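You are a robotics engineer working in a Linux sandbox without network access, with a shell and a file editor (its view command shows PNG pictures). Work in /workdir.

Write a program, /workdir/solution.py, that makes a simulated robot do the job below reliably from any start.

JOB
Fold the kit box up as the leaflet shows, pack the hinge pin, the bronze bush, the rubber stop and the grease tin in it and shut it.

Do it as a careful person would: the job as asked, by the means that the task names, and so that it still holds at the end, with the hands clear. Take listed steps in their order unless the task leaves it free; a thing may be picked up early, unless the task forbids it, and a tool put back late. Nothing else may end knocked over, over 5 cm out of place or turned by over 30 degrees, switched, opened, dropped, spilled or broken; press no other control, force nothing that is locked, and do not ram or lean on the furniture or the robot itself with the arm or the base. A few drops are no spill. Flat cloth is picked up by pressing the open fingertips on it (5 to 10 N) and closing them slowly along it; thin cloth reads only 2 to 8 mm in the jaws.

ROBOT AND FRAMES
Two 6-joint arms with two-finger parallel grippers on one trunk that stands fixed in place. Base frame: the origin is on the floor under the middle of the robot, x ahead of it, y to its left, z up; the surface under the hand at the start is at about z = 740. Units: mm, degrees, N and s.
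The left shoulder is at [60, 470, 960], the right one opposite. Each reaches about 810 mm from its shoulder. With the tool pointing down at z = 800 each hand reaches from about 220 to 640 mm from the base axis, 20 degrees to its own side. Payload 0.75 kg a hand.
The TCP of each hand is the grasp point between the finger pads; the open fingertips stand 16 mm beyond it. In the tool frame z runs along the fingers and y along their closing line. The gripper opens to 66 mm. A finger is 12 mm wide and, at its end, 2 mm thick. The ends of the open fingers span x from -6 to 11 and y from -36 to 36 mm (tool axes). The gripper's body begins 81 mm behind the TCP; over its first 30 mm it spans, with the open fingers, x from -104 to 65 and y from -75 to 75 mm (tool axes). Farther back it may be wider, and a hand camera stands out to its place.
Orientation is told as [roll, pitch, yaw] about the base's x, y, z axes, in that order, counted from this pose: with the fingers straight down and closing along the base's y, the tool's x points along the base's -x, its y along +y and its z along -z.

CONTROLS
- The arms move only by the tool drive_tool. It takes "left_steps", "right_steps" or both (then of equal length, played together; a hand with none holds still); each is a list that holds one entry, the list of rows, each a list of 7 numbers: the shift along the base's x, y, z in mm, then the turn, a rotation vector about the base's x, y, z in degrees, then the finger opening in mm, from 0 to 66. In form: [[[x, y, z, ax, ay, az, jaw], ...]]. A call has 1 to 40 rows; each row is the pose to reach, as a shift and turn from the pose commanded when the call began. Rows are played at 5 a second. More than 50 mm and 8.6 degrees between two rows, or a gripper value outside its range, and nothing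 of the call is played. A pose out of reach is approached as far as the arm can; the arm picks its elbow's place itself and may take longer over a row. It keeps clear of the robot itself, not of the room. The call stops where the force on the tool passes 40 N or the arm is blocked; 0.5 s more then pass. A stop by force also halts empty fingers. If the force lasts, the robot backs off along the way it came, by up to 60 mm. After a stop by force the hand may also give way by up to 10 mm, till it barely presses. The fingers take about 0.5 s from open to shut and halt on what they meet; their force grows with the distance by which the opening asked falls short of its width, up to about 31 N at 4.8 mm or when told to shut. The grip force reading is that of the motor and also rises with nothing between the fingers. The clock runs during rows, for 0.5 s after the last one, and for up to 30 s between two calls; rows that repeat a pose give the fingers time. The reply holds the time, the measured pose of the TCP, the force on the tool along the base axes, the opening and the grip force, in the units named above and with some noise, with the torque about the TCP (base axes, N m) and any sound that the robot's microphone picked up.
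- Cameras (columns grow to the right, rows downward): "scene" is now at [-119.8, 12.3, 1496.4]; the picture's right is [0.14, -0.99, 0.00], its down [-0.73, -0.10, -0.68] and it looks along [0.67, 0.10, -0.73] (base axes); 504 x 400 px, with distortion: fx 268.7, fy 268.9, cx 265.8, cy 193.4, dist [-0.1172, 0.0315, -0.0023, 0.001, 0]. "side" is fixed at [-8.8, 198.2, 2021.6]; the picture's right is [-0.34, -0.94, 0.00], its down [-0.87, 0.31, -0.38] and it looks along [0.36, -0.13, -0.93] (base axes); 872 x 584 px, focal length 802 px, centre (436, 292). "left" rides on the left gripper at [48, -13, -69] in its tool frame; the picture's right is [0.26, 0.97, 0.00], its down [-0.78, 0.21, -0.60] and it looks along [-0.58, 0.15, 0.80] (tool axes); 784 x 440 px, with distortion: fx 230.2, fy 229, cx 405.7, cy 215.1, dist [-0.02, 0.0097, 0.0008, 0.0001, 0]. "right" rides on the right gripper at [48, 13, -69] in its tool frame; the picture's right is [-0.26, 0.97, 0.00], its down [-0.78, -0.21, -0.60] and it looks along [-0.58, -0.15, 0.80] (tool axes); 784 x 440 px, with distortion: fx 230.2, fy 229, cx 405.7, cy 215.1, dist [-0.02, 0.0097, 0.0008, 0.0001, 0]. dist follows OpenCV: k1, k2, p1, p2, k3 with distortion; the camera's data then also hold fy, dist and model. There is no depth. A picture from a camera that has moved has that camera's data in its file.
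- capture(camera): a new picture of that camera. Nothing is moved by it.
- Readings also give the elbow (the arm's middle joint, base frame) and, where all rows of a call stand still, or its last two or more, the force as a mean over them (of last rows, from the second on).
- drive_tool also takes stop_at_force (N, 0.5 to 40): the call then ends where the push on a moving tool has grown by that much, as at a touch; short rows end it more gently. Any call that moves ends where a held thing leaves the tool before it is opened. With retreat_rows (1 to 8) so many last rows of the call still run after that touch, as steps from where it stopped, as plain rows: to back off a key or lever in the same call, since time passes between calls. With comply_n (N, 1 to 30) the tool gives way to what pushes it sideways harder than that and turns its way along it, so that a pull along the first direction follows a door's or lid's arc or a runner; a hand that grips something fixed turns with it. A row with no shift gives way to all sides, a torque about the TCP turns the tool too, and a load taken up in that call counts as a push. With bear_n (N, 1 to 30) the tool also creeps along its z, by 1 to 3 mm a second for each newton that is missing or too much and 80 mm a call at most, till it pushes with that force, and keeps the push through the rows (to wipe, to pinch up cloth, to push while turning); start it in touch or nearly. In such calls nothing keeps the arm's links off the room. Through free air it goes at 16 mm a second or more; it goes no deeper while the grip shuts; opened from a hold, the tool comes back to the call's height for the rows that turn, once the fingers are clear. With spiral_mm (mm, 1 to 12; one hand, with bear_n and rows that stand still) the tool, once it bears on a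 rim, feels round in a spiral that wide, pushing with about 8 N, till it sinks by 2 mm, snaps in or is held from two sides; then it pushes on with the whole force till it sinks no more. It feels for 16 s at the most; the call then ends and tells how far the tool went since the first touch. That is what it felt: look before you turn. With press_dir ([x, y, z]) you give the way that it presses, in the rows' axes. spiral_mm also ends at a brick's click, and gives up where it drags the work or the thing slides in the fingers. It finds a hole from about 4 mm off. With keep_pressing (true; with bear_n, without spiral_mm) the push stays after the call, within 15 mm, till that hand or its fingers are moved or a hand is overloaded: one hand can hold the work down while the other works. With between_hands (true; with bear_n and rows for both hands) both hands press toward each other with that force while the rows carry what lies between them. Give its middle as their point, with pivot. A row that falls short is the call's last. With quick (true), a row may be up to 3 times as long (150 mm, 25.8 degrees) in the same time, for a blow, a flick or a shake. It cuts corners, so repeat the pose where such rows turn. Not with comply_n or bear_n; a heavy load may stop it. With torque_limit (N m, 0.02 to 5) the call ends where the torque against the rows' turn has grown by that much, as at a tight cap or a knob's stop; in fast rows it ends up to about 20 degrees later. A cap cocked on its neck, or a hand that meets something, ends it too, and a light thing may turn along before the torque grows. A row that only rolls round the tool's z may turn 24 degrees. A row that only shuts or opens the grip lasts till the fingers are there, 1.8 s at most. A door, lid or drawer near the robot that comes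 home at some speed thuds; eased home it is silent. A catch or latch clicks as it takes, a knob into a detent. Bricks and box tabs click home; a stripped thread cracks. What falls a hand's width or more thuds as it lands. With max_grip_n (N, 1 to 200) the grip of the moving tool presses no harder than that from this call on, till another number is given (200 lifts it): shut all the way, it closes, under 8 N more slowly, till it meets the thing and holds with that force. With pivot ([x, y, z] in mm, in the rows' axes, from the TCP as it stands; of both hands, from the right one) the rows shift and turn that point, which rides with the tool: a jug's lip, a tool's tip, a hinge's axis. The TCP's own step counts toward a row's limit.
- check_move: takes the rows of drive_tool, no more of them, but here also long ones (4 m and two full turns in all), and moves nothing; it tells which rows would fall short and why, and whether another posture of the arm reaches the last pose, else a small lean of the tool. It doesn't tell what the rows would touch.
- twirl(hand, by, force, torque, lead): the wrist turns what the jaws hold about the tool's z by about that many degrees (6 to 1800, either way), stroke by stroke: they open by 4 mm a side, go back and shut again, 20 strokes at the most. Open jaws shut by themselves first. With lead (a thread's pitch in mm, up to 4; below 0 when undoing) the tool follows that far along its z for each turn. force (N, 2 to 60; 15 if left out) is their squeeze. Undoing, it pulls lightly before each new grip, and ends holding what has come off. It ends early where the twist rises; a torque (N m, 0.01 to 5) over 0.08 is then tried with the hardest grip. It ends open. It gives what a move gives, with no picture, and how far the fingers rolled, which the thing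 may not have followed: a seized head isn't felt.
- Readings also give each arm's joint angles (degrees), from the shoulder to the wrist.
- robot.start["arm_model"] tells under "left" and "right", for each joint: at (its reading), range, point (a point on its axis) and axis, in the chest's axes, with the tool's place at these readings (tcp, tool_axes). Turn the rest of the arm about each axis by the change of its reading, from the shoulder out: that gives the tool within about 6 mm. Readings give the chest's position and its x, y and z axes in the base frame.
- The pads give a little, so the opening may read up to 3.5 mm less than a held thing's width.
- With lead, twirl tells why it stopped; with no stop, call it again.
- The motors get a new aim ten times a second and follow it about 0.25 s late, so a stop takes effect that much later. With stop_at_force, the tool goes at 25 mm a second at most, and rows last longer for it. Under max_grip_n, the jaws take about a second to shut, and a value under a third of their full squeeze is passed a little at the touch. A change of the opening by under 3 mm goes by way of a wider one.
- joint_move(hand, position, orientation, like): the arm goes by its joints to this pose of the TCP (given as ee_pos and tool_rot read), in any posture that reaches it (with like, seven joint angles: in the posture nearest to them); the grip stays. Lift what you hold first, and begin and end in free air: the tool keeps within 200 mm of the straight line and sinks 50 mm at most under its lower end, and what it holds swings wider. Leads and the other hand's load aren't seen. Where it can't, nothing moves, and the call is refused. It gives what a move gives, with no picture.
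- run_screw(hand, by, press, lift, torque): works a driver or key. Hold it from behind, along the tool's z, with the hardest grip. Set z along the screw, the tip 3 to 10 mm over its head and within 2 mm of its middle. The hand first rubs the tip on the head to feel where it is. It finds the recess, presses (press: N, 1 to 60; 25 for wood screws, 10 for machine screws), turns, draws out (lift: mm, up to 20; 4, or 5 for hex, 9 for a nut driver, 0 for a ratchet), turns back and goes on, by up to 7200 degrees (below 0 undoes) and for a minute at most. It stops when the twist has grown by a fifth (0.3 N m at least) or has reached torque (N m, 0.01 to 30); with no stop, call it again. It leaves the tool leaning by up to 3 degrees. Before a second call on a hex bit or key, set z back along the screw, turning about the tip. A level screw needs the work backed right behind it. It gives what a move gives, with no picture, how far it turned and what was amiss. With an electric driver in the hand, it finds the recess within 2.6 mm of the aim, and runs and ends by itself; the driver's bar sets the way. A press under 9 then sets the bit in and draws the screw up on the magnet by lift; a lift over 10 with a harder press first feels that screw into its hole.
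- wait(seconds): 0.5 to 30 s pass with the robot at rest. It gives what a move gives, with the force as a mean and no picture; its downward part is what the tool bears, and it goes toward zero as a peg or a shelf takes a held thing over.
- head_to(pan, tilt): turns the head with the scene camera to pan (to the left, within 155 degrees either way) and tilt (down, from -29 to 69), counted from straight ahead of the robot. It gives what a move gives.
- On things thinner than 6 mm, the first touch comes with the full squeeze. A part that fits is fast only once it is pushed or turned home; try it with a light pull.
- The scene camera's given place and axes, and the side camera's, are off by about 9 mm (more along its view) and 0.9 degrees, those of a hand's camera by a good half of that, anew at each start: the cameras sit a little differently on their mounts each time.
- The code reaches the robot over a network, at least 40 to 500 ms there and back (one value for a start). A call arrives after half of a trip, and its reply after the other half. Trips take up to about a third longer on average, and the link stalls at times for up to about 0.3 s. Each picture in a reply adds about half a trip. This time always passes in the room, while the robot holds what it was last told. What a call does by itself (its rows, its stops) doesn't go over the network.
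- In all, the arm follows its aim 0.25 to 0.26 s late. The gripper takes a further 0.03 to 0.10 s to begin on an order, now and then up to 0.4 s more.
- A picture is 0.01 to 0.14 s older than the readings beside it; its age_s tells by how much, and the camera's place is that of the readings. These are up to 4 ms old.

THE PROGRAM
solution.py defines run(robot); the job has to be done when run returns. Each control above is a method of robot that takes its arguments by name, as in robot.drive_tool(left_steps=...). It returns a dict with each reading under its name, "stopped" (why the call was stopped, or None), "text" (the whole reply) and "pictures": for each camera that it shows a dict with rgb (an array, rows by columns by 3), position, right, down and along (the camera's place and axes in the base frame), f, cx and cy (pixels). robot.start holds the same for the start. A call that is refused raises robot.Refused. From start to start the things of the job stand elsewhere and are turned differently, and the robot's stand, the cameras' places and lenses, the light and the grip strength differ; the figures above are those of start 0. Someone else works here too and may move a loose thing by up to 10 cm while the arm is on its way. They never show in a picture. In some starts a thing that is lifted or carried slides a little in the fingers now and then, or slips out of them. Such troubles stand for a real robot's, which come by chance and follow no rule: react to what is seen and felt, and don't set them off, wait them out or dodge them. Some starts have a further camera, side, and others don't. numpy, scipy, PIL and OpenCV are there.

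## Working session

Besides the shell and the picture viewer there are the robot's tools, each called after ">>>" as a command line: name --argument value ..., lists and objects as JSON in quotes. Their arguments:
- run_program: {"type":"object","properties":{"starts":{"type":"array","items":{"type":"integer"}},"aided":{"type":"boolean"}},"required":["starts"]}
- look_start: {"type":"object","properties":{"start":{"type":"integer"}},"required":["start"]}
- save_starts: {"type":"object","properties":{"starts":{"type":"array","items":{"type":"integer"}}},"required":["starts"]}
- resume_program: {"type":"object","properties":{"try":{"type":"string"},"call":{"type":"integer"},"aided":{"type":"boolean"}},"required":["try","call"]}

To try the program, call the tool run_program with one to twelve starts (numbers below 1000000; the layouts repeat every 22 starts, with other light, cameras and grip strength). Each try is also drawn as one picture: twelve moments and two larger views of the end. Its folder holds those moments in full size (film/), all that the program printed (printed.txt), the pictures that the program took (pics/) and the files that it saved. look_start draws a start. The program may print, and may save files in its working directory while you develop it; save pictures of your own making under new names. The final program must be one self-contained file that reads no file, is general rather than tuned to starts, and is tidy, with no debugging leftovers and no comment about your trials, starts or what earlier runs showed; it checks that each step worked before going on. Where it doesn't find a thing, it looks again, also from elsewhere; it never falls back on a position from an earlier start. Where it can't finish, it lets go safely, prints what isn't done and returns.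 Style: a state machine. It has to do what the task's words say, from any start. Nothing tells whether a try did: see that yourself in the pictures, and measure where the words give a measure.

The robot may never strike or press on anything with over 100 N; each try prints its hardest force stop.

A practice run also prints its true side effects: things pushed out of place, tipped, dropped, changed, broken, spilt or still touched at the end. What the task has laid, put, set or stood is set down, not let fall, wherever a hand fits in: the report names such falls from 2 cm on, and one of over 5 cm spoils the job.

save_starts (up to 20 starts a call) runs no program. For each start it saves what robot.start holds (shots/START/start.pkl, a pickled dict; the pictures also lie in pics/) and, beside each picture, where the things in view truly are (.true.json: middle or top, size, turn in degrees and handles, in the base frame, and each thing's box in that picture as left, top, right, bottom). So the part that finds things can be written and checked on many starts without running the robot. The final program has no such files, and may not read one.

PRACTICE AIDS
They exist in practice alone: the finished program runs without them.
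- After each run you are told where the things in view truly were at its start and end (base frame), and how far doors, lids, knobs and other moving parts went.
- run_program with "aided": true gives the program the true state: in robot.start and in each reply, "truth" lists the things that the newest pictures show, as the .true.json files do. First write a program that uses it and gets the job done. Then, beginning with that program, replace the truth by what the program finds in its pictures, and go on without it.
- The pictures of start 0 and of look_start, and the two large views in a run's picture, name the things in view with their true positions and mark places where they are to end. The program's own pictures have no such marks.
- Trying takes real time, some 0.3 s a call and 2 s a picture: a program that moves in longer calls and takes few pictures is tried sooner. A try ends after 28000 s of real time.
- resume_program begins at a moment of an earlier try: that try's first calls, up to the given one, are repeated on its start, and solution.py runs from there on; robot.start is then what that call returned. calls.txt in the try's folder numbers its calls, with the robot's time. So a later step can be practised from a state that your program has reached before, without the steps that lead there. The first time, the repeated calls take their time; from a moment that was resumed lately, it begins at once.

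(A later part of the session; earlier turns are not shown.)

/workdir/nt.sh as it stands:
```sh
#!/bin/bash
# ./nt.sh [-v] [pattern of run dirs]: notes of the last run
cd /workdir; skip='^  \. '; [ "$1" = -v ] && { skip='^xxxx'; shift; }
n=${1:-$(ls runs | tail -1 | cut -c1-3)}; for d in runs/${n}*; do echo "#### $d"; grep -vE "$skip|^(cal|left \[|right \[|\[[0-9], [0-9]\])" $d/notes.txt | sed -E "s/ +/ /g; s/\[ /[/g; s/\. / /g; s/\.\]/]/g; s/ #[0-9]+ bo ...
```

>>> run_program --starts '[23,26,27,29,32,34,35,53]' --aided true

```text
start 23: the program ran to its end; ended at 1475 s after 799 calls; force stops 0; side effects: none; picture: runs/063_start23/film.png
truly, at the start (base frame, mm): kit box middle [339.0, 95.0, 741.0], turned -179.0 degrees; hinge pin middle [336.0, -328.0, 750.0], turned -95.0 degrees; kit box inside top [339.0, 93.0, 743.0], turned -179.0 degrees; bronze bush middle [517.0, -478.0, 750.0], turned -160.0 degrees; rubber stop middle [550.0, 382.0, 750.0], turned 63.0 degrees; grease tin middle [422.0, 355.0, 750.0], turned 14.0 degrees; kit box lid middle [341.0, -102.0, 741.0], turned to 0.0 degrees (shut 90.0, open 0.0); kit box lid flap middle [343.0, -194.0, 741.0], turned to 0.0 degrees (shut 90.0, open 0.0); kit box right lid wing middle [236.0, -107.0, 741.0], turned to 0.0 degrees (shut 90.0, open 0.0); kit box back wall middle [340.0, -6.0, 741.0], turned to -0.0 degrees (shut 90.0, open 0.0); kit box left lid wing middle [447.0, -104.0, 741.0], turned to 0.0 degrees (shut 90.0, open 0.0); kit box right back ear middle [224.0, -7.0, 741.0], turned to 0.0 degrees (shut 90.0, open 0.0); kit box left back ear middle [456.0, -4.0, 741.0], turned to 0.0 degrees (shut 90.0, open 0.0); kit box front wall middle [337.0, 196.0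, 741.0], turned to -0.0 degrees (shut 90.0, open 0.0); kit box wall top middle [337.0, 224.0, 741.0], turned to -0.0 degrees (shut 90.0, open 0.0); kit box inner wall middle [336.0, 252.0, 741.0], turned to 0.0 degrees (shut 90.0, open 0.0)
truly, at the end (base frame, mm): kit box middle [410.0, 63.0, 741.0], turned -180.0 degrees; hinge pin middle [384.0, 37.0, 753.0], turned 0.0 degrees; kit box inside top [410.0, 61.0, 743.0], turned -180.0 degrees; bronze bush middle [460.0, 32.0, 753.0], turned -16.0 degrees; rubber stop middle [379.0, 89.0, 753.0], turned -100.0 degrees; grease tin middle [450.0, 87.0, 753.0], turned -5.0 degrees; kit box wall top middle [409.0, 136.0, 791.0], turned to 79.9 degrees (shut 90.0, open 0.0); kit box front wall middle [409.0, 140.0, 766.0], turned to 89.5 degrees (shut 90.0, open 0.0); kit box inner wall middle [409.0, 133.0, 768.0], turned to 99.1 degrees (shut 90.0, open 0.0); kit box right front ear middle [347.0, 136.0, 766.0], turned to 89.6 degrees (shut 90.0, open 0.0); kit box lid flap middle [409.0, 128.0, 766.0], turned to 85.7 degrees (shut 90.0, open 0.0); kit box left front ear middle [472.0, 137.0, 766.0], turned to 89.6 degrees (shut 90.0, open 0.0); kit box lid middle [410.0, 56.0, 788.0], turned to 94.0 degrees (shut 90.0, open 0.0); kit box right lid wing middle [324.0, 58.0, 770.0], turned to 95.1 degrees (shut 90.0, open 0.0); kit box right side middle [318.0, 62.0, 766.0], turned to 90.5 degrees (shut 90.0, open 0.0); kit box left lid wing middle [495.0, 59.0, 770.0], turned to 95.5 degrees (shut 90.0, open 0.0)
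truly, parts that move: kit box lid turns from 90 (shut) to 0 (open) degrees: 0 at the start, -2.4 to 94 on the way, 94 at the end; kit box lid flap turns from 90 (shut) to 0 (open) degrees: 0 at the start, -13 to 105 on the way, 85.7 at the end; kit box right lid wing turns from 90 (shut) to 0 (open) degrees: 0 at the start, 0 to 172 on the way, 95.1 at the end; kit box back wall turns from 90 (shut) to 0 (open) degrees: -0 at the start, -1 to 90.7 on the way, 87.6 at the end; kit box left lid wing turns from 90 (shut) to 0 (open) degrees: 0 at the start, 0 to 172 on the way, 95.5 at the end; kit box right back ear turns from 90 (shut) to 0 (open) degrees: 0 at the start, -70.4 to 164.4 on the way, 90.6 at the end; kit box left back ear turns from 90 (shut) to 0 (open) degrees: 0 at the start, -30.2 to 163.8 on the way, 90.3 at the end; kit box front wall turns from 90 (shut) to 0 (open) degrees: -0 at the start, -0.2 to 90.6 on the way, 89.5 at the end
bronze bush packed: the fingers missed the bronze bush

start 26: the program ran to its end; ended at 1558 s after 772 calls; force stops 0; side effects: none; picture: runs/063_start26/film.png
truly, at the start (base frame, mm): kit box middle [443.0, -93.0, 741.0], turned -153.0 degrees; hinge pin middle [400.0, -342.0, 750.0], turned -64.0 degrees; kit box inside top [444.0, -94.0, 743.0], turned -153.0 degrees; bronze bush middle [333.0, -316.0, 750.0], turned -89.0 degrees; rubber stop middle [407.0, 264.0, 750.0], turned -75.0 degrees; grease tin middle [428.0, 500.0, 750.0], turned -151.0 degrees; kit box right side middle [339.0, -145.0, 741.0], turned to 0.0 degrees (shut 90.0, open 0.0); kit box right back ear middle [384.0, -235.0, 741.0], turned to 0.0 degrees (shut 90.0, open 0.0); kit box right front ear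 middle [293.0, -53.0, 741.0], turned to -0.0 degrees (shut 90.0, open 0.0); kit box inner wall middle [373.0, 47.0, 741.0], turned to 0.0 degrees (shut 90.0, open 0.0); kit box wall top middle [385.0, 23.0, 741.0], turned to -0.0 degrees (shut 90.0, open 0.0); kit box front wall middle [398.0, -2.0, 741.0], turned to -0.0 degrees (shut 90.0, open 0.0); kit box back wall middle [488.0, -183.0, 741.0], turned to -0.0 degrees (shut 90.0, open 0.0); kit box right lid wing middle [438.0, -319.0, 741.0], turned to 0.0 degrees (shut 90.0, open 0.0); kit box left front ear middle [501.0, 51.0, 741.0], turned to -0.0 degrees (shut 90.0, open 0.0); kit box lid middle [531.0, -269.0, 741.0], turned to 0.0 degrees (shut 90.0, open 0.0)
truly, at the end (base frame, mm): kit box middle [415.0, 48.0, 741.0], turned -179.0 degrees; hinge pin middle [383.0, 24.0, 753.0], turned -2.0 degrees; kit box inside top [415.0, 47.0, 743.0], turned -179.0 degrees; bronze bush middle [464.0, 16.0, 753.0], turned 66.0 degrees; rubber stop middle [384.0, 70.0, 753.0], turned 98.0 degrees; grease tin middle [452.0, 69.0, 753.0], turned 28.0 degrees; kit box wall top middle [414.0, 122.0, 791.0], turned to 80.0 degrees (shut 90.0, open 0.0); kit box front wall middle [414.0, 125.0, 766.0], turned to 89.5 degrees (shut 90.0, open 0.0); kit box inner wall middle [414.0, 118.0, 768.0], turned to 99.1 degrees (shut 90.0, open 0.0); kit box lid flap middle [414.0, 114.0, 767.0], turned to 86.0 degrees (shut 90.0, open 0.0); kit box left front ear middle [476.0, 123.0, 766.0], turned to 89.6 degrees (shut 90.0, open 0.0); kit box lid middle [415.0, 41.0, 789.0], turned to 93.8 degrees (shut 90.0, open 0.0); kit box right lid wing middle [330.0, 43.0, 770.0], turned to 96.1 degrees (shut 90.0, open 0.0); kit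 box right side middle [324.0, 47.0, 766.0], turned to 91.3 degrees (shut 90.0, open 0.0); kit box back wall middle [416.0, -29.0, 766.0], turned to 87.6 degrees (shut 90.0, open 0.0); kit box right back ear middle [352.0, -25.0, 765.0], turned to 91.1 degrees (shut 90.0, open 0.0)
truly, parts that move: kit box right side turns from 90 (shut) to 0 (open) degrees: 0 at the start, 0 to 157.6 on the way, 91.3 at the end; kit box right back ear turns from 90 (shut) to 0 (open) degrees: 0 at the start, -68 to 163.7 on the way, 91.1 at the end; kit box right front ear turns from 90 (shut) to 0 (open) degrees: -0 at the start, -68 to 155.4 on the way, 89.6 at the end; kit box inner wall turns from 90 (shut) to 0 (open) degrees: 0 at the start, 0 to 108.9 on the way, 99.1 at the end; kit box wall top turns from 90 (shut) to 0 (open) degrees: -0 at the start, -0 to 97.5 on the way, 80 at the end; kit box front wall turns from 90 (shut) to 0 (open) degrees: -0 at the start, -0.2 to 90.6 on the way, 89.5 at the end; kit box back wall turns from 90 (shut) to 0 (open) degrees: -0 at the start, -1.1 to 90.8 on the way, 87.6 at the end; kit box right lid wing turns from 90 (shut) to 0 (open) degrees: 0 at the start, 0 to 172 on the way, 96.1 at the end

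start 27: the program ran to its end; ended at 1413 s after 727 calls; force stops 0; side effects: none; picture: runs/063_start27/film.png
truly, at the start (base frame, mm): kit box middle [471.0, 140.0, 741.0], turned 151.0 degrees; hinge pin middle [665.0, -189.0, 750.0], turned -141.0 degrees; kit box inside top [470.0, 139.0, 743.0], turned 151.0 degrees; bronze bush middle [455.0, -319.0, 750.0], turned -58.0 degrees; rubber stop middle [632.0, 499.0, 750.0], turned -55.0 degrees; grease tin middle [446.0, 457.0, 750.0], turned -84.0 degrees; kit box lid middle [376.0, -33.0, 741.0], turned to -0.0 degrees (shut 90.0, open 0.0); kit box lid flap middle [333.0, -113.0, 741.0], turned to 0.0 degrees (shut 90.0, open 0.0); kit box right lid wing middle [282.0, 15.0, 741.0], turned to 0.0 degrees (shut 90.0, open 0.0); kit box back wall middle [422.0, 51.0, 741.0], turned to -0.0 degrees (shut 90.0, open 0.0); kit box left lid wing middle [468.0, -86.0, 741.0], turned to 0.0 degrees (shut 90.0, open 0.0); kit box right back ear middle [321.0, 107.0, 741.0], turned to 0.0 degrees (shut 90.0, open 0.0); kit box left back ear middle [524.0, -4.0, 741.0], turned to 0.0 degrees (shut 90.0, open 0.0); kit box right front ear middle [418.0, 286.0, 741.0], turned to -0.0 degrees (shut 90.0, open 0.0); kit box right side middle [369.0, 196.0, 741.0], turned to 0.0 degrees (shut 90.0, open 0.0); kit box left side middle [573.0, 85.0, 741.0], turned to 0.0 degrees (shut 90.0, open 0.0)
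truly, at the end (base frame, mm): kit box middle [410.0, 62.0, 741.0], turned -179.0 degrees; hinge pin middle [387.0, 27.0, 753.0], turned -179.0 degrees; kit box inside top [410.0, 61.0, 743.0], turned -179.0 degrees; bronze bush middle [463.0, 35.0, 753.0], turned -160.0 degrees; rubber stop middle [384.0, 80.0, 753.0], turned -100.0 degrees; grease tin middle [451.0, 84.0, 753.0], turned -144.0 degrees; kit box wall top middle [409.0, 136.0, 791.0], turned to 80.2 degrees (shut 90.0, open 0.0); kit box front wall middle [409.0, 139.0, 766.0], turned to 89.5 degrees (shut 90.0, open 0.0); kit box inner wall middle [409.0, 132.0, 768.0], turned to 98.8 degrees (shut 90.0, open 0.0); kit box lid flap middle [409.0, 128.0, 768.0], turned to 86.2 degrees (shut 90.0, open 0.0); kit box right front ear middle [347.0, 135.0, 766.0], turned to 89.6 degrees (shut 90.0, open 0.0); kit box left front ear middle [472.0, 136.0, 766.0], turned to 89.6 degrees (shut 90.0, open 0.0); kit box lid middle [410.0, 55.0, 789.0], turned to 93.6 degrees (shut 90.0, open 0.0); kit box right lid wing middle [325.0, 57.0, 770.0], turned to 95.4 degrees (shut 90.0, open 0.0); kit box right side middle [319.0, 62.0, 766.0], turned to 90.8 degrees (shut 90.0, open 0.0); kit box left lid wing middle [495.0, 59.0, 770.0], turned to 95.3 degrees (shut 90.0, open 0.0)
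truly, parts that move: kit box lid turns from 90 (shut) to 0 (open) degrees: -0 at the start, -1.9 to 93.6 on the way, 93.6 at the end; kit box lid flap turns from 90 (shut) to 0 (open) degrees: 0 at the start, -13.6 to 106.3 on the way, 86.2 at the end; kit box right lid wing turns from 90 (shut) to 0 (open) degrees: 0 at the start, 0 to 172 on the way, 95.4 at the end; kit box back wall turns from 90 (shut) to 0 (open) degrees: -0 at the start, -1.2 to 90.7 on the way, 87.5 at the end; kit box left lid wing turns from 90 (shut) to 0 (open) degrees: 0 at the start, 0 to 172 on the way, 95.3 at the end; kit box right back ear turns from 90 (shut) to 0 (open) degrees: 0 at the start, -73.3 to 163.7 on the way, 89.5 at the end; kit box left back ear turns from 90 (shut) to 0 (open) degrees: 0 at the start, -32.1 to 161.9 on the way, 89.4 at the end; kit box right front ear turns from 90 (shut) to 0 (open) degrees: -0 at the start, -73.3 to 154.5 on the way, 89.6 at the end
far side loosened: a pose was out of reach

start 29: the program ran to its end; ended at 1419 s after 687 calls; force stops 0; side effects: none; picture: runs/063_start29/film.png
truly, at the start (base frame, mm): kit box middle [432.0, -84.0, 741.0], turned -1.0 degrees; hinge pin middle [478.0, -336.0, 750.0], turned 81.0 degrees; kit box inside top [432.0, -82.0, 743.0], turned -1.0 degrees; bronze bush middle [441.0, -486.0, 750.0], turned -165.0 degrees; rubber stop middle [397.0, 404.0, 750.0], turned -94.0 degrees; grease tin middle [635.0, 325.0, 750.0], turned -130.0 degrees; kit box left front ear middle [315.0, -185.0, 741.0], turned to -0.0 degrees (shut 90.0, open 0.0); kit box front wall middle [431.0, -185.0, 741.0], turned to -0.0 degrees (shut 90.0, open 0.0); kit box wall top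 middle [431.0, -213.0, 741.0], turned to -0.0 degrees (shut 90.0, open 0.0); kit box inner wall middle [430.0, -240.0, 741.0], turned to -0.0 degrees (shut 90.0, open 0.0); kit box left side middle [316.0, -83.0, 741.0], turned to 0.0 degrees (shut 90.0, open 0.0); kit box left lid wing middle [329.0, 118.0, 741.0], turned to 0.0 degrees (shut 90.0, open 0.0); kit box right front ear middle [547.0, -188.0, 741.0], turned to -0.0 degrees (shut 90.0, open 0.0); kit box right side middle [548.0, -85.0, 741.0], turned to 0.0 degrees (shut 90.0, open 0.0); kit box left back ear middle [317.0, 18.0, 741.0], turned to 0.0 degrees (shut 90.0, open 0.0); kit box back wall middle [433.0, 17.0, 741.0], turned to -0.0 degrees (shut 90.0, open 0.0)
truly, at the end (base frame, mm): kit box middle [400.0, -54.0, 741.0], turned -6.0 degrees; hinge pin middle [373.0, -87.0, 753.0], turned 174.0 degrees; kit box inside top [400.0, -52.0, 743.0], turned -6.0 degrees; bronze bush middle [446.0, -85.0, 753.0], turned -90.0 degrees; rubber stop middle [371.0, -19.0, 753.0], turned 72.0 degrees; grease tin middle [442.0, -34.0, 753.0], turned 165.0 degrees; kit box wall top middle [393.0, -127.0, 791.0], turned to 79.9 degrees (shut 90.0, open 0.0); kit box front wall middle [393.0, -130.0, 766.0], turned to 89.5 degrees (shut 90.0, open 0.0); kit box inner wall middle [394.0, -123.0, 768.0], turned to 99.1 degrees (shut 90.0, open 0.0); kit box lid flap middle [394.0, -119.0, 769.0], turned to 86.8 degrees (shut 90.0, open 0.0); kit box left front ear middle [332.0, -121.0, 765.0], turned to 89.6 degrees (shut 90.0, open 0.0); kit box right front ear middle [455.0, -133.0, 766.0], turned to 89.6 degrees (shut 90.0, open 0.0); kit box lid middle [401.0, -47.0, 790.0], turned to 92.9 degrees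 (shut 90.0, open 0.0); kit box left lid wing middle [316.0, -41.0, 771.0], turned to 95.9 degrees (shut 90.0, open 0.0); kit box back wall middle [408.0, 24.0, 766.0], turned to 87.5 degrees (shut 90.0, open 0.0); kit box right lid wing middle [485.0, -58.0, 771.0], turned to 95.6 degrees (shut 90.0, open 0.0)
truly, parts that move: kit box left front ear turns from 90 (shut) to 0 (open) degrees: -0 at the start, -70.3 to 157.1 on the way, 89.6 at the end; kit box front wall turns from 90 (shut) to 0 (open) degrees: -0 at the start, -0.2 to 90.5 on the way, 89.5 at the end; kit box wall top turns from 90 (shut) to 0 (open) degrees: -0 at the start, -0 to 97.5 on the way, 79.9 at the end; kit box inner wall turns from 90 (shut) to 0 (open) degrees: -0 at the start, -0 to 106.2 on the way, 99.1 at the end; kit box left side turns from 90 (shut) to 0 (open) degrees: 0 at the start, 0 to 158.3 on the way, 91.4 at the end; kit box left lid wing turns from 90 (shut) to 0 (open) degrees: 0 at the start, 0 to 172 on the way, 95.9 at the end; kit box right front ear turns from 90 (shut) to 0 (open) degrees: -0 at the start, -51.5 to 154.4 on the way, 89.6 at the end; kit box right side turns from 90 (shut) to 0 (open) degrees: 0 at the start, 0 to 152.8 on the way, 89.3 at the end

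start 32: the program ran to its end; ended at 1278 s after 688 calls; force stops 0; side effects: none; picture: runs/063_start32/film.png
truly, at the start (base frame, mm): kit box middle [398.0, -78.0, 741.0], turned -6.0 degrees; hinge pin middle [347.0, -432.0, 750.0], turned -134.0 degrees; kit box inside top [398.0, -76.0, 743.0], turned -6.0 degrees; bronze bush middle [675.0, -194.0, 750.0], turned -173.0 degrees; rubber stop middle [344.0, 301.0, 750.0], turned -116.0 degrees; grease tin middle [472.0, 345.0, 750.0], turned 21.0 degrees; kit box lid middle [419.0, 118.0, 741.0], turned to 0.0 degrees (shut 90.0, open 0.0); kit box lid flap middle [428.0, 209.0, 741.0], turned to 0.0 degrees (shut 90.0, open 0.0); kit box left lid wing middle [314.0, 132.0, 741.0], turned to 0.0 degrees (shut 90.0, open 0.0); kit box back wall middle [409.0, 23.0, 741.0], turned to -0.0 degrees (shut 90.0, open 0.0); kit box right lid wing middle [524.0, 111.0, 741.0], turned to 0.0 degrees (shut 90.0, open 0.0); kit box left back ear middle [293.0, 34.0, 741.0], turned to 0.0 degrees (shut 90.0, open 0.0); kit box right back ear middle [524.0, 10.0, 741.0], turned to 0.0 degrees (shut 90.0, open 0.0); kit box wall top middle [385.0, -206.0, 741.0], turned to -0.0 degrees (shut 90.0, open 0.0); kit box front wall middle [388.0, -179.0, 741.0], turned to -0.0 degrees (shut 90.0, open 0.0); kit box inner wall middle [382.0, -234.0, 741.0], turned to -0.0 degrees (shut 90.0, open 0.0)
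truly, at the end (base frame, mm): kit box middle [405.0, -66.0, 741.0], turned 1.0 degrees; hinge pin middle [383.0, -89.0, 753.0], turned 0.0 degrees; kit box inside top [405.0, -64.0, 743.0], turned 1.0 degrees; bronze bush middle [449.0, -95.0, 753.0], turned 147.0 degrees; rubber stop middle [373.0, -42.0, 753.0], turned 80.0 degrees; grease tin middle [445.0, -40.0, 753.0], turned -115.0 degrees; kit box wall top middle [406.0, -140.0, 791.0], turned to 81.0 degrees (shut 90.0, open 0.0); kit box front wall middle [406.0, -143.0, 766.0], turned to 89.5 degrees (shut 90.0, open 0.0); kit box inner wall middle [406.0, -136.0, 767.0], turned to 98.1 degrees (shut 90.0, open 0.0); kit box lid flap middle [405.0, -131.0, 769.0], turned to 86.7 degrees (shut 90.0, open 0.0); kit box left front ear middle [344.0, -140.0, 765.0], turned to 89.6 degrees (shut 90.0, open 0.0); kit box right front ear middle [468.0, -139.0, 766.0], turned to 89.6 degrees (shut 90.0, open 0.0); kit box lid middle [405.0, -59.0, 790.0], turned to 93.0 degrees (shut 90.0, open 0.0); kit box left lid wing middle [319.0, -63.0, 771.0], turned to 95.2 degrees (shut 90.0, open 0.0); kit box left side middle [314.0, -67.0, 766.0], turned to 91.3 degrees (shut 90.0, open 0.0); kit box right lid wing middle [490.0, -61.0, 771.0], turned to 95.3 degrees (shut 90.0, open 0.0)
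truly, parts that move: kit box lid turns from 90 (shut) to 0 (open) degrees: 0 at the start, -1.9 to 93 on the way, 93 at the end; kit box lid flap turns from 90 (shut) to 0 (open) degrees: 0 at the start, -13.6 to 106.6 on the way, 86.7 at the end; kit box left lid wing turns from 90 (shut) to 0 (open) degrees: 0 at the start, 0 to 172 on the way, 95.2 at the end; kit box back wall turns from 90 (shut) to 0 (open) degrees: -0 at the start, -0.9 to 90.7 on the way, 87.5 at the end; kit box right lid wing turns from 90 (shut) to 0 (open) degrees: 0 at the start, 0 to 172 on the way, 95.3 at the end; kit box left back ear turns from 90 (shut) to 0 (open) degrees: 0 at the start, -74.3 to 164.3 on the way, 90 at the end; kit box right back ear turns from 90 (shut) to 0 (open) degrees: 0 at the start, -30.6 to 163.6 on the way, 89.6 at the end; kit box wall top turns from 90 (shut) to 0 (open) degrees: -0 at the start, -0 to 101.1 on the way, 81 at the end

start 34: the program ran to its end; ended at 1666 s after 837 calls; force stops 0; side effects: none; picture: runs/063_start34/film.png
truly, at the start (base frame, mm): kit box middle [411.0, -54.0, 741.0], turned -15.0 degrees; hinge pin middle [522.0, -364.0, 750.0], turned -26.0 degrees; kit box inside top [412.0, -52.0, 743.0], turned -15.0 degrees; bronze bush middle [330.0, -391.0, 750.0], turned 96.0 degrees; rubber stop middle [494.0, 474.0, 750.0], turned -114.0 degrees; grease tin middle [346.0, 312.0, 750.0], turned -41.0 degrees; kit box left back ear middle [326.0, 74.0, 741.0], turned to 0.0 degrees (shut 90.0, open 0.0); kit box left lid wing middle [362.0, 167.0, 741.0], turned to 0.0 degrees (shut 90.0, open 0.0); kit box back wall middle [438.0, 44.0, 741.0], turned to -0.0 degrees (shut 90.0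, open 0.0); kit box left front ear middle [272.0, -122.0, 741.0], turned to -0.0 degrees (shut 90.0, open 0.0); kit box lid middle [463.0, 136.0, 741.0], turned to 0.0 degrees (shut 90.0, open 0.0); kit box left side middle [299.0, -23.0, 741.0], turned to 0.0 degrees (shut 90.0, open 0.0); kit box front wall middle [385.0, -152.0, 741.0], turned to -0.0 degrees (shut 90.0, open 0.0); kit box wall top middle [377.0, -179.0, 741.0], turned to -0.0 degrees (shut 90.0, open 0.0); kit box inner wall middle [370.0, -205.0, 741.0], turned to 0.0 degrees (shut 90.0, open 0.0); kit box lid flap middle [488.0, 224.0, 741.0], turned to 0.0 degrees (shut 90.0, open 0.0)
truly, at the end (base frame, mm): kit box middle [409.0, -47.0, 741.0], turned -1.0 degrees; hinge pin middle [378.0, -69.0, 753.0], turned -1.0 degrees; kit box inside top [409.0, -45.0, 743.0], turned -1.0 degrees; rubber stop middle [375.0, -18.0, 753.0], turned 140.0 degrees; grease tin middle [448.0, -23.0, 753.0], turned 157.0 degrees; kit box wall top middle [408.0, -120.0, 791.0], turned to 80.2 degrees (shut 90.0, open 0.0); kit box front wall middle [408.0, -124.0, 766.0], turned to 89.5 degrees (shut 90.0, open 0.0); kit box inner wall middle [408.0, -117.0, 768.0], turned to 98.9 degrees (shut 90.0, open 0.0); kit box left front ear middle [346.0, -119.0, 765.0], turned to 89.6 degrees (shut 90.0, open 0.0); kit box lid flap middle [408.0, -112.0, 765.0], turned to 85.4 degrees (shut 90.0, open 0.0); kit box lid middle [409.0, -40.0, 788.0], turned to 94.3 degrees (shut 90.0, open 0.0); kit box left lid wing middle [324.0, -41.0, 769.0], turned to 95.7 degrees (shut 90.0, open 0.0); kit box left side middle [318.0, -45.0, 766.0], turned to 91.4 degrees (shut 90.0, open 0.0); kit box back wall middle [411.0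, 31.0, 766.0], turned to 87.6 degrees (shut 90.0, open 0.0); kit box left back ear middle [347.0, 27.0, 765.0], turned to 90.8 degrees (shut 90.0, open 0.0); kit box right lid wing middle [494.0, -44.0, 769.0], turned to 96.0 degrees (shut 90.0, open 0.0)
truly, parts that move: kit box left back ear turns from 90 (shut) to 0 (open) degrees: 0 at the start, -71.4 to 165.2 on the way, 90.8 at the end; kit box left lid wing turns from 90 (shut) to 0 (open) degrees: 0 at the start, 0 to 172 on the way, 95.7 at the end; kit box back wall turns from 90 (shut) to 0 (open) degrees: -0 at the start, -1 to 90.8 on the way, 87.6 at the end; kit box left front ear turns from 90 (shut) to 0 (open) degrees: -0 at the start, -71.4 to 158.7 on the way, 89.6 at the end; kit box lid turns from 90 (shut) to 0 (open) degrees: 0 at the start, -2 to 94.3 on the way, 94.3 at the end; kit box left side turns from 90 (shut) to 0 (open) degrees: 0 at the start, 0 to 158.6 on the way, 91.4 at the end; kit box front wall turns from 90 (shut) to 0 (open) degrees: -0 at the start, -0.2 to 90.5 on the way, 89.5 at the end; kit box wall top turns from 90 (shut) to 0 (open) degrees: -0 at the start, -0 to 98.8 on the way, 80.2 at the end
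far back ear in: the left hand is blocked
bronze bush packed: the fingers missed the bronze bush
bronze bush packed: the fingers missed the bronze bush

start 35: the program ran to its end; ended at 1765 s after 736 calls; force stops 0; side effects: none; picture: runs/063_start35/film.png
truly, at the start (base frame, mm): kit box middle [455.0, -109.0, 741.0], turned 5.0 degrees; hinge pin middle [421.0, -362.0, 750.0], turned 17.0 degrees; kit box inside top [455.0, -108.0, 743.0], turned 5.0 degrees; bronze bush middle [277.0, -309.0, 750.0], turned -140.0 degrees; rubber stop middle [362.0, 298.0, 750.0], turned -116.0 degrees; grease tin middle [318.0, 422.0, 750.0], turned -96.0 degrees; kit box lid flap middle [427.0, 178.0, 741.0], turned to 0.0 degrees (shut 90.0, open 0.0); kit box lid middle [436.0, 87.0, 741.0], turned to 0.0 degrees (shut 90.0, open 0.0); kit box left lid wing middle [331.0, 80.0, 741.0], turned to 0.0 degrees (shut 90.0, open 0.0); kit box right lid wing middle [541.0, 100.0, 741.0], turned to 0.0 degrees (shut 90.0, open 0.0); kit box back wall middle [445.0, -9.0, 741.0], turned to -0.0 degrees (shut 90.0, open 0.0); kit box left back ear middle [330.0, -20.0, 741.0], turned to 0.0 degrees (shut 90.0, open 0.0); kit box left front ear middle [349.0, -223.0, 741.0], turned to -0.0 degrees (shut 90.0, open 0.0); kit box left side middle [339.0, -121.0, 741.0], turned to 0.0 degrees (shut 90.0, open 0.0); kit box right back ear middle [561.0, 2.0, 741.0], turned to 0.0 degrees (shut 90.0, open 0.0); kit box front wall middle [465.0, -210.0, 741.0], turned to -0.0 degrees (shut 90.0, open 0.0)
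truly, at the end (base frame, mm): kit box middle [407.0, -55.0, 741.0], turned -5.0 degrees; hinge pin middle [380.0, -89.0, 753.0], turned 175.0 degrees; kit box inside top [407.0, -54.0, 743.0], turned -5.0 degrees; bronze bush middle [451.0, -88.0, 753.0], turned -29.0 degrees; rubber stop middle [379.0, -29.0, 753.0], turned -105.0 degrees; grease tin middle [451.0, -32.0, 753.0], turned -61.0 degrees; kit box wall top middle [401.0, -129.0, 791.0], turned to 80.6 degrees (shut 90.0, open 0.0); kit box front wall middle [401.0, -132.0, 766.0], turned to 89.5 degrees (shut 90.0, open 0.0); kit box inner wall middle [402.0, -125.0, 767.0], turned to 98.5 degrees (shut 90.0, open 0.0); kit box lid flap middle [402.0, -120.0, 765.0], turned to 85.4 degrees (shut 90.0, open 0.0); kit box left front ear middle [340.0, -124.0, 765.0], turned to 89.6 degrees (shut 90.0, open 0.0); kit box right front ear middle [463.0, -133.0, 765.0], turned to 89.6 degrees (shut 90.0, open 0.0); kit box lid middle [408.0, -48.0, 788.0], turned to 94.3 degrees (shut 90.0, open 0.0); kit box left lid wing middle [323.0, -44.0, 769.0], turned to 97.8 degrees (shut 90.0, open 0.0); kit box left side middle [317.0, -48.0, 766.0], turned to 91.4 degrees (shut 90.0, open 0.0); kit box right lid wing middle [492.0, -58.0, 769.0], turned to 97.7 degrees (shut 90.0, open 0.0)
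truly, parts that move: kit box lid flap turns from 90 (shut) to 0 (open) degrees: 0 at the start, -15.1 to 110.4 on the way, 85.4 at the end; kit box lid turns from 90 (shut) to 0 (open) degrees: 0 at the start, -2.3 to 94.3 on the way, 94.3 at the end; kit box left lid wing turns from 90 (shut) to 0 (open) degrees: 0 at the start, 0 to 172 on the way, 97.8 at the end; kit box right lid wing turns from 90 (shut) to 0 (open) degrees: 0 at the start, 0 to 172 on the way, 97.7 at the end; kit box back wall turns from 90 (shut) to 0 (open) degrees: -0 at the start, -1.3 to 90.8 on the way, 87.7 at the end; kit box left back ear turns from 90 (shut) to 0 (open) degrees: 0 at the start, -74.7 to 164.3 on the way, 92.1 at the end; kit box left front ear turns from 90 (shut) to 0 (open) degrees: -0 at the start, -74.7 to 156 on the way, 89.6 at the end; kit box left side turns from 90 (shut) to 0 (open) degrees: 0 at the start, 0 to 159.6 on the way, 91.4 at the end

start 53: the program ran to its end; ended at 1247 s after 638 calls; force stops 0; side effects: none; picture: runs/063_start53/film.png
truly, at the start (base frame, mm): kit box middle [332.0, -8.0, 741.0], turned -17.0 degrees; hinge pin middle [269.0, -363.0, 750.0], turned 108.0 degrees; kit box inside top [332.0, -6.0, 743.0], turned -17.0 degrees; bronze bush middle [343.0, -325.0, 750.0], turned 55.0 degrees; rubber stop middle [319.0, 377.0, 750.0], turned -98.0 degrees; grease tin middle [634.0, 183.0, 750.0], turned 59.0 degrees; kit box wall top middle [293.0, -131.0, 741.0], turned to -0.0 degrees (shut 90.0, open 0.0); kit box inner wall middle [285.0, -157.0, 741.0], turned to -0.0 degrees (shut 90.0, open 0.0); kit box front wall middle [302.0, -104.0, 741.0], turned to -0.0 degrees (shut 90.0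, open 0.0); kit box back wall middle [362.0, 89.0, 741.0], turned to -0.0 degrees (shut 90.0, open 0.0); kit box right front ear middle [412.0, -140.0, 741.0], turned to -0.0 degrees (shut 90.0, open 0.0); kit box left back ear middle [251.0, 123.0, 741.0], turned to 0.0 degrees (shut 90.0, open 0.0); kit box lid middle [390.0, 181.0, 741.0], turned to 0.0 degrees (shut 90.0, open 0.0); kit box left lid wing middle [290.0, 215.0, 741.0], turned to 0.0 degrees (shut 90.0, open 0.0); kit box left front ear middle [190.0, -71.0, 741.0], turned to -0.0 degrees (shut 90.0, open 0.0); kit box left side middle [221.0, 27.0, 741.0], turned to 0.0 degrees (shut 90.0, open 0.0)
truly, at the end (base frame, mm): kit box middle [406.0, -54.0, 741.0], turned 0.0 degrees; hinge pin middle [269.0, -363.0, 750.0], turned 108.0 degrees; kit box inside top [406.0, -52.0, 743.0], turned 0.0 degrees; bronze bush middle [343.0, -325.0, 750.0], turned 55.0 degrees; rubber stop middle [319.0, 377.0, 750.0], turned -98.0 degrees; grease tin middle [634.0, 183.0, 750.0], turned 59.0 degrees; kit box lid flap middle [407.0, 181.0, 883.0], turned to 0.6 degrees (shut 90.0, open 0.0); kit box lid middle [407.0, 113.0, 822.0], turned to -0.4 degrees (shut 90.0, open 0.0); kit box left lid wing middle [321.0, 103.0, 838.0], turned to 93.2 degrees (shut 90.0, open 0.0); kit box wall top middle [406.0, -127.0, 791.0], turned to 80.0 degrees (shut 90.0, open 0.0); kit box right lid wing middle [495.0, 103.0, 838.0], turned to 84.7 degrees (shut 90.0, open 0.0); kit box front wall middle [406.0, -131.0, 766.0], turned to 89.5 degrees (shut 90.0, open 0.0); kit box inner wall middle [406.0, -124.0, 768.0], turned to 99.0 degrees (shut 90.0, open 0.0); kit box left front ear middle [345.0, -127.0, 765.0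], turned to 89.6 degrees (shut 90.0, open 0.0); kit box right front ear middle [469.0, -127.0, 766.0], turned to 89.6 degrees (shut 90.0, open 0.0); kit box left side middle [315.0, -54.0, 766.0], turned to 91.4 degrees (shut 90.0, open 0.0)
truly, parts that move: kit box wall top turns from 90 (shut) to 0 (open) degrees: -0 at the start, -0 to 97.5 on the way, 80 at the end; kit box inner wall turns from 90 (shut) to 0 (open) degrees: -0 at the start, -0.1 to 109.3 on the way, 99 at the end; kit box front wall turns from 90 (shut) to 0 (open) degrees: -0 at the start, -0.2 to 90.5 on the way, 89.5 at the end; kit box back wall turns from 90 (shut) to 0 (open) degrees: -0 at the start, -1 to 90.7 on the way, 43.3 at the end; kit box right front ear turns from 90 (shut) to 0 (open) degrees: -0 at the start, -41.9 to 155.8 on the way, 89.6 at the end; kit box left back ear turns from 90 (shut) to 0 (open) degrees: 0 at the start, -72.9 to 165.8 on the way, 97.2 at the end; kit box lid turns from 90 (shut) to 0 (open) degrees: 0 at the start, -2.2 to 4.2 on the way, -0.4 at the end; kit box left lid wing turns from 90 (shut) to 0 (open) degrees: 0 at the start, 0 to 166.1 on the way, 93.2 at the end
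```

```bash
cd /workdir; for s in 23 26 27 29 32 34 35 53; do echo "## $s"; grep -E "^(shut j|wing j|== .*wiin|TROUBLE|PART|STOP)" runs/063_start$s/notes.txt | grep -v "j2 " | sed -E "s/ +/ /g; s/#[0-9]+ box//" | cut -c1-130; done; ./nt.sh -v 063_start34 | grep -B5 -A5 "hand is blocked" | cut -c1-160;  ./nt.sh -v 063_start34 | sed -n '/== hipipa0/,/== rustpa0/p' | cut -c1-160; ./nt.sh -v 063_start27 | grep -B6 -A3 "TROUBLE" | cut -c1-260
```

```text
## 23
shut j49 [ 1.3 -0.2 2.6]  412,45,179 back=42 flap=3 nw=86
wing j0 [2.5 0.1 3. ]  420,53,-170 back=38 nw=80
== newiin0@529 419,54,11 flap=4
shut j56 [-1.7 -1.7 -2.5]  412,53,-179 nw=82
wing j6 [ 2.3 -1.2 -3.1]  412,53,-179 nw=172
== newiin1@566 411,54,2 back=38 nw=94
shut j54 [-0.1 -1.1 -0.3]  412,53,-179 fw=81
wing j6 [-4.1 2.2 -1.6]  411,53,-179 fw=172
== fawiin0@608 410,54,1 fw=95
TROUBLE the fingers missed the bronze bush
## 26
shut j49 [-0.9 -0.8 -0.5]  415,42,-178 nw=90
wing j6 [ 3.1 -0.5 -1.3]  415,42,-178 lid=-3 nw=172
== newiin0@563 421,37,1 back=40 nw=97
shut j54 [0.9 0. 1. ]  414,43,-178 fw=79
wing j6 [-6.5 4.2 -2.4]  413,44,-179 fw=172
== fawiin0@604 419,39,1 back=36 flap=1 fw=96
## 27
TROUBLE a pose was out of reach
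shut j54 [-0.8 0.6 -1.3]  414,53,-179 nw=83
wing j6 [1.5 2.5 0.5]  414,53,-179 lid=-0 nw=172
== newiin0@510 409,53,2 back=38 nw=95
shut j53 [ 0.5 -1. -0.4]  413,54,-179 fw=83
wing j6 [-3.6 1.9 0.9]  413,54,-179 fw=172
== fawiin0@559 408,54,1 back=34 fw=95
## 29
PART 17 bronze bush 0.70 None [441.0, -486.0, 750.0]
shut j55 [-0.9 0.4 1.4]  409,-45,-6 flap=3 nw=84
wing j7 [ 1.1 -0.7 -0.6]  408,-46,-6 lid=-1 nw=172
== newiin0@476 412,-38,-5 back=37 flap=0 nw=97
shut j54 [ 0.7 0.4 -0.5]  407,-46,-6 back=39 fw=81
wing j6 [-4.1 -1.4 -1.8]  407,-46,-6 fw=172 lid=-1
== fawiin0@518 411,-38,-5 back=34 fw=94
## 32
shut j54 [-2.6 0.8 -0.4]  414,-57,-2 flap=3 lid=-2 nw=86
wing j7 [-0.4 0.2 -1. ]  414,-57,-2 nw=172
== newiin0@477 412,-54,-2 back=39 flap=1 nw=95
shut j52 [-0.1 1.5 0.1]  412,-59,-2 fw=81
wing j6 [-5.9 -2.9 -2. ]  411,-60,-2 fw=172 lid=-1
== fawiin0@518 409,-56,-2 fw=95
## 34
TROUBLE the left hand is blocked
shut j53 [-1. -0.2 1.6]  414,-40,-3 flap=2 nw=83
wing j5 [7.3 2.6 1.8]  414,-40,-3 lid=-1 nw=172
== newiin0@561 414,-41,-4 back=39 flap=-0 nw=95
shut j54 [ 0.5 -0.1 1.7]  413,-40,-3 fw=81
wing j6 [-6.4 -4. -2.3]  413,-40,-2 fw=172 lid=-1
== fawiin0@605 413,-41,-3 fw=95
TROUBLE the fingers missed the bronze bush
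TROUBLE the fingers missed the bronze bush
## 35
shut j53 [-2. 0.2 0.8]  415,-47,-7 flap=1 nw=84
wing j6 [ 0. 0.7 -0.8]  415,-47,-7 lid=-2 nw=172
== newiin0@525 414,-49,-6 back=39 nw=96
shut j54 [ 0.2 -0.7 0.5]  414,-48,-6 fw=81
wing j5 [-5.8 -1. -3.6]  413,-48,-6 fw=172 lid=-2
== fawiin0@566 412,-50,-5 fw=97
## 53
shut j50 [-1.1 -1.3 1.4]  404,-48,1 nw=86
wing j8 [-0.7 -0.4 1.8]  408,-60,-2 back=38 nw=166
== newiin0@519 413,-59,-4 back=38 nw=94
shut j49 [-1.3 0.4 -0.3]  408,-61,-3 fw=82 inner=99
wing j0 [-1.1 0.4 2. ]  406,-62,7 
== fawiin0@562 408,-60,7 back=42
shut j52 [-0.5 0.4 0.2]  407,-54,-1 fw=83
wing j4 [-5.5 -3.6 1.4]  404,-56,5 fw=146
== fawiin1@600 405,-56,7 fw=83
STOP at fawiin2
SEE 39 [0.6 0 0.1] [(227, 1)] far front ear:-27/-17
SETTLE 271 [5.3 1.5]
ear 22 [-13 16 -41] j0 m[2 0 0]  414,-48,-7 fbe=-17 fs=77 nbe=165 nfe=-40
== nebaea0@261 415,-51,-7 nbe=98 ffe=-19
SETTLE [5.6 5.2 4.7 9.5]
TROUBLE the left hand is blocked
== fabaea0@292 414,-52,-7 
ear 28 [-12 17 -40] j0 m[-3 -1 -1]  412,-50,-7 fbe=164 ffe=-17 fs=80 nbe=97
== fabaea1@311 412,-54,-8 fbe=97
== bowire3@340 414,-54,-6 
ear 22 [-18 14 -38] j0 m[4 0 2]  413,-51,-5 fbe=96 nfe=159
== hipipa0@647 412,-41,-3 lid=2 flap=52
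grasp right [300 20 0] [137 20 0] 34 0.0
  tips 2.9 [-5.9 0.7 3.7]
TROUBLE the fingers missed the bronze bush
== brbupa0@669 412,-41,-3 
== pafo1@685 412,-41,-3 
grasp right [300 20 0] [137 20 0] 34 0.0
  tips 3.2 [2.4 0.1 1.3]
TROUBLE the fingers missed the bronze bush
== brbupa1@694 412,-41,-3 
== pafo2@709 412,-41,-3 
grasp right [100 20 0] [137 20 0] 34 25.0
  tips 5.5 [0 0.2 7 ]
== brbupa2@718 412,-41,-3 
grasp left [66.4 0 0 ] [317 0 0] 34 33.1
  tips 1.9 [-1.2 0.6 3.9]
== rustpa0@743 412,-41,-3 
== cafo0@0 464,141,-28 
== pafo0@43 464,141,-28 
SETTLE 65 [5.4 3.5 1.7]
== bowire0@52 424,59,-3 
SETTLE 86 [2.5 2.2 5.3 6.3]
!87: left hand out of reach, approached as far as the arm can: row 3 (row 3: joint 2 at its end (1 is at the shoulder); short by 11.0 mm and 1.0 degrees)
TROUBLE a pose was out of reach
== fasilo0@77 417,60,-1 
SETTLE 102 [5.1 2.6 1.1]
  8 |+4 -12 dh-3.1 F22 |+2 -6 dh-2.3 F20 39.0
```

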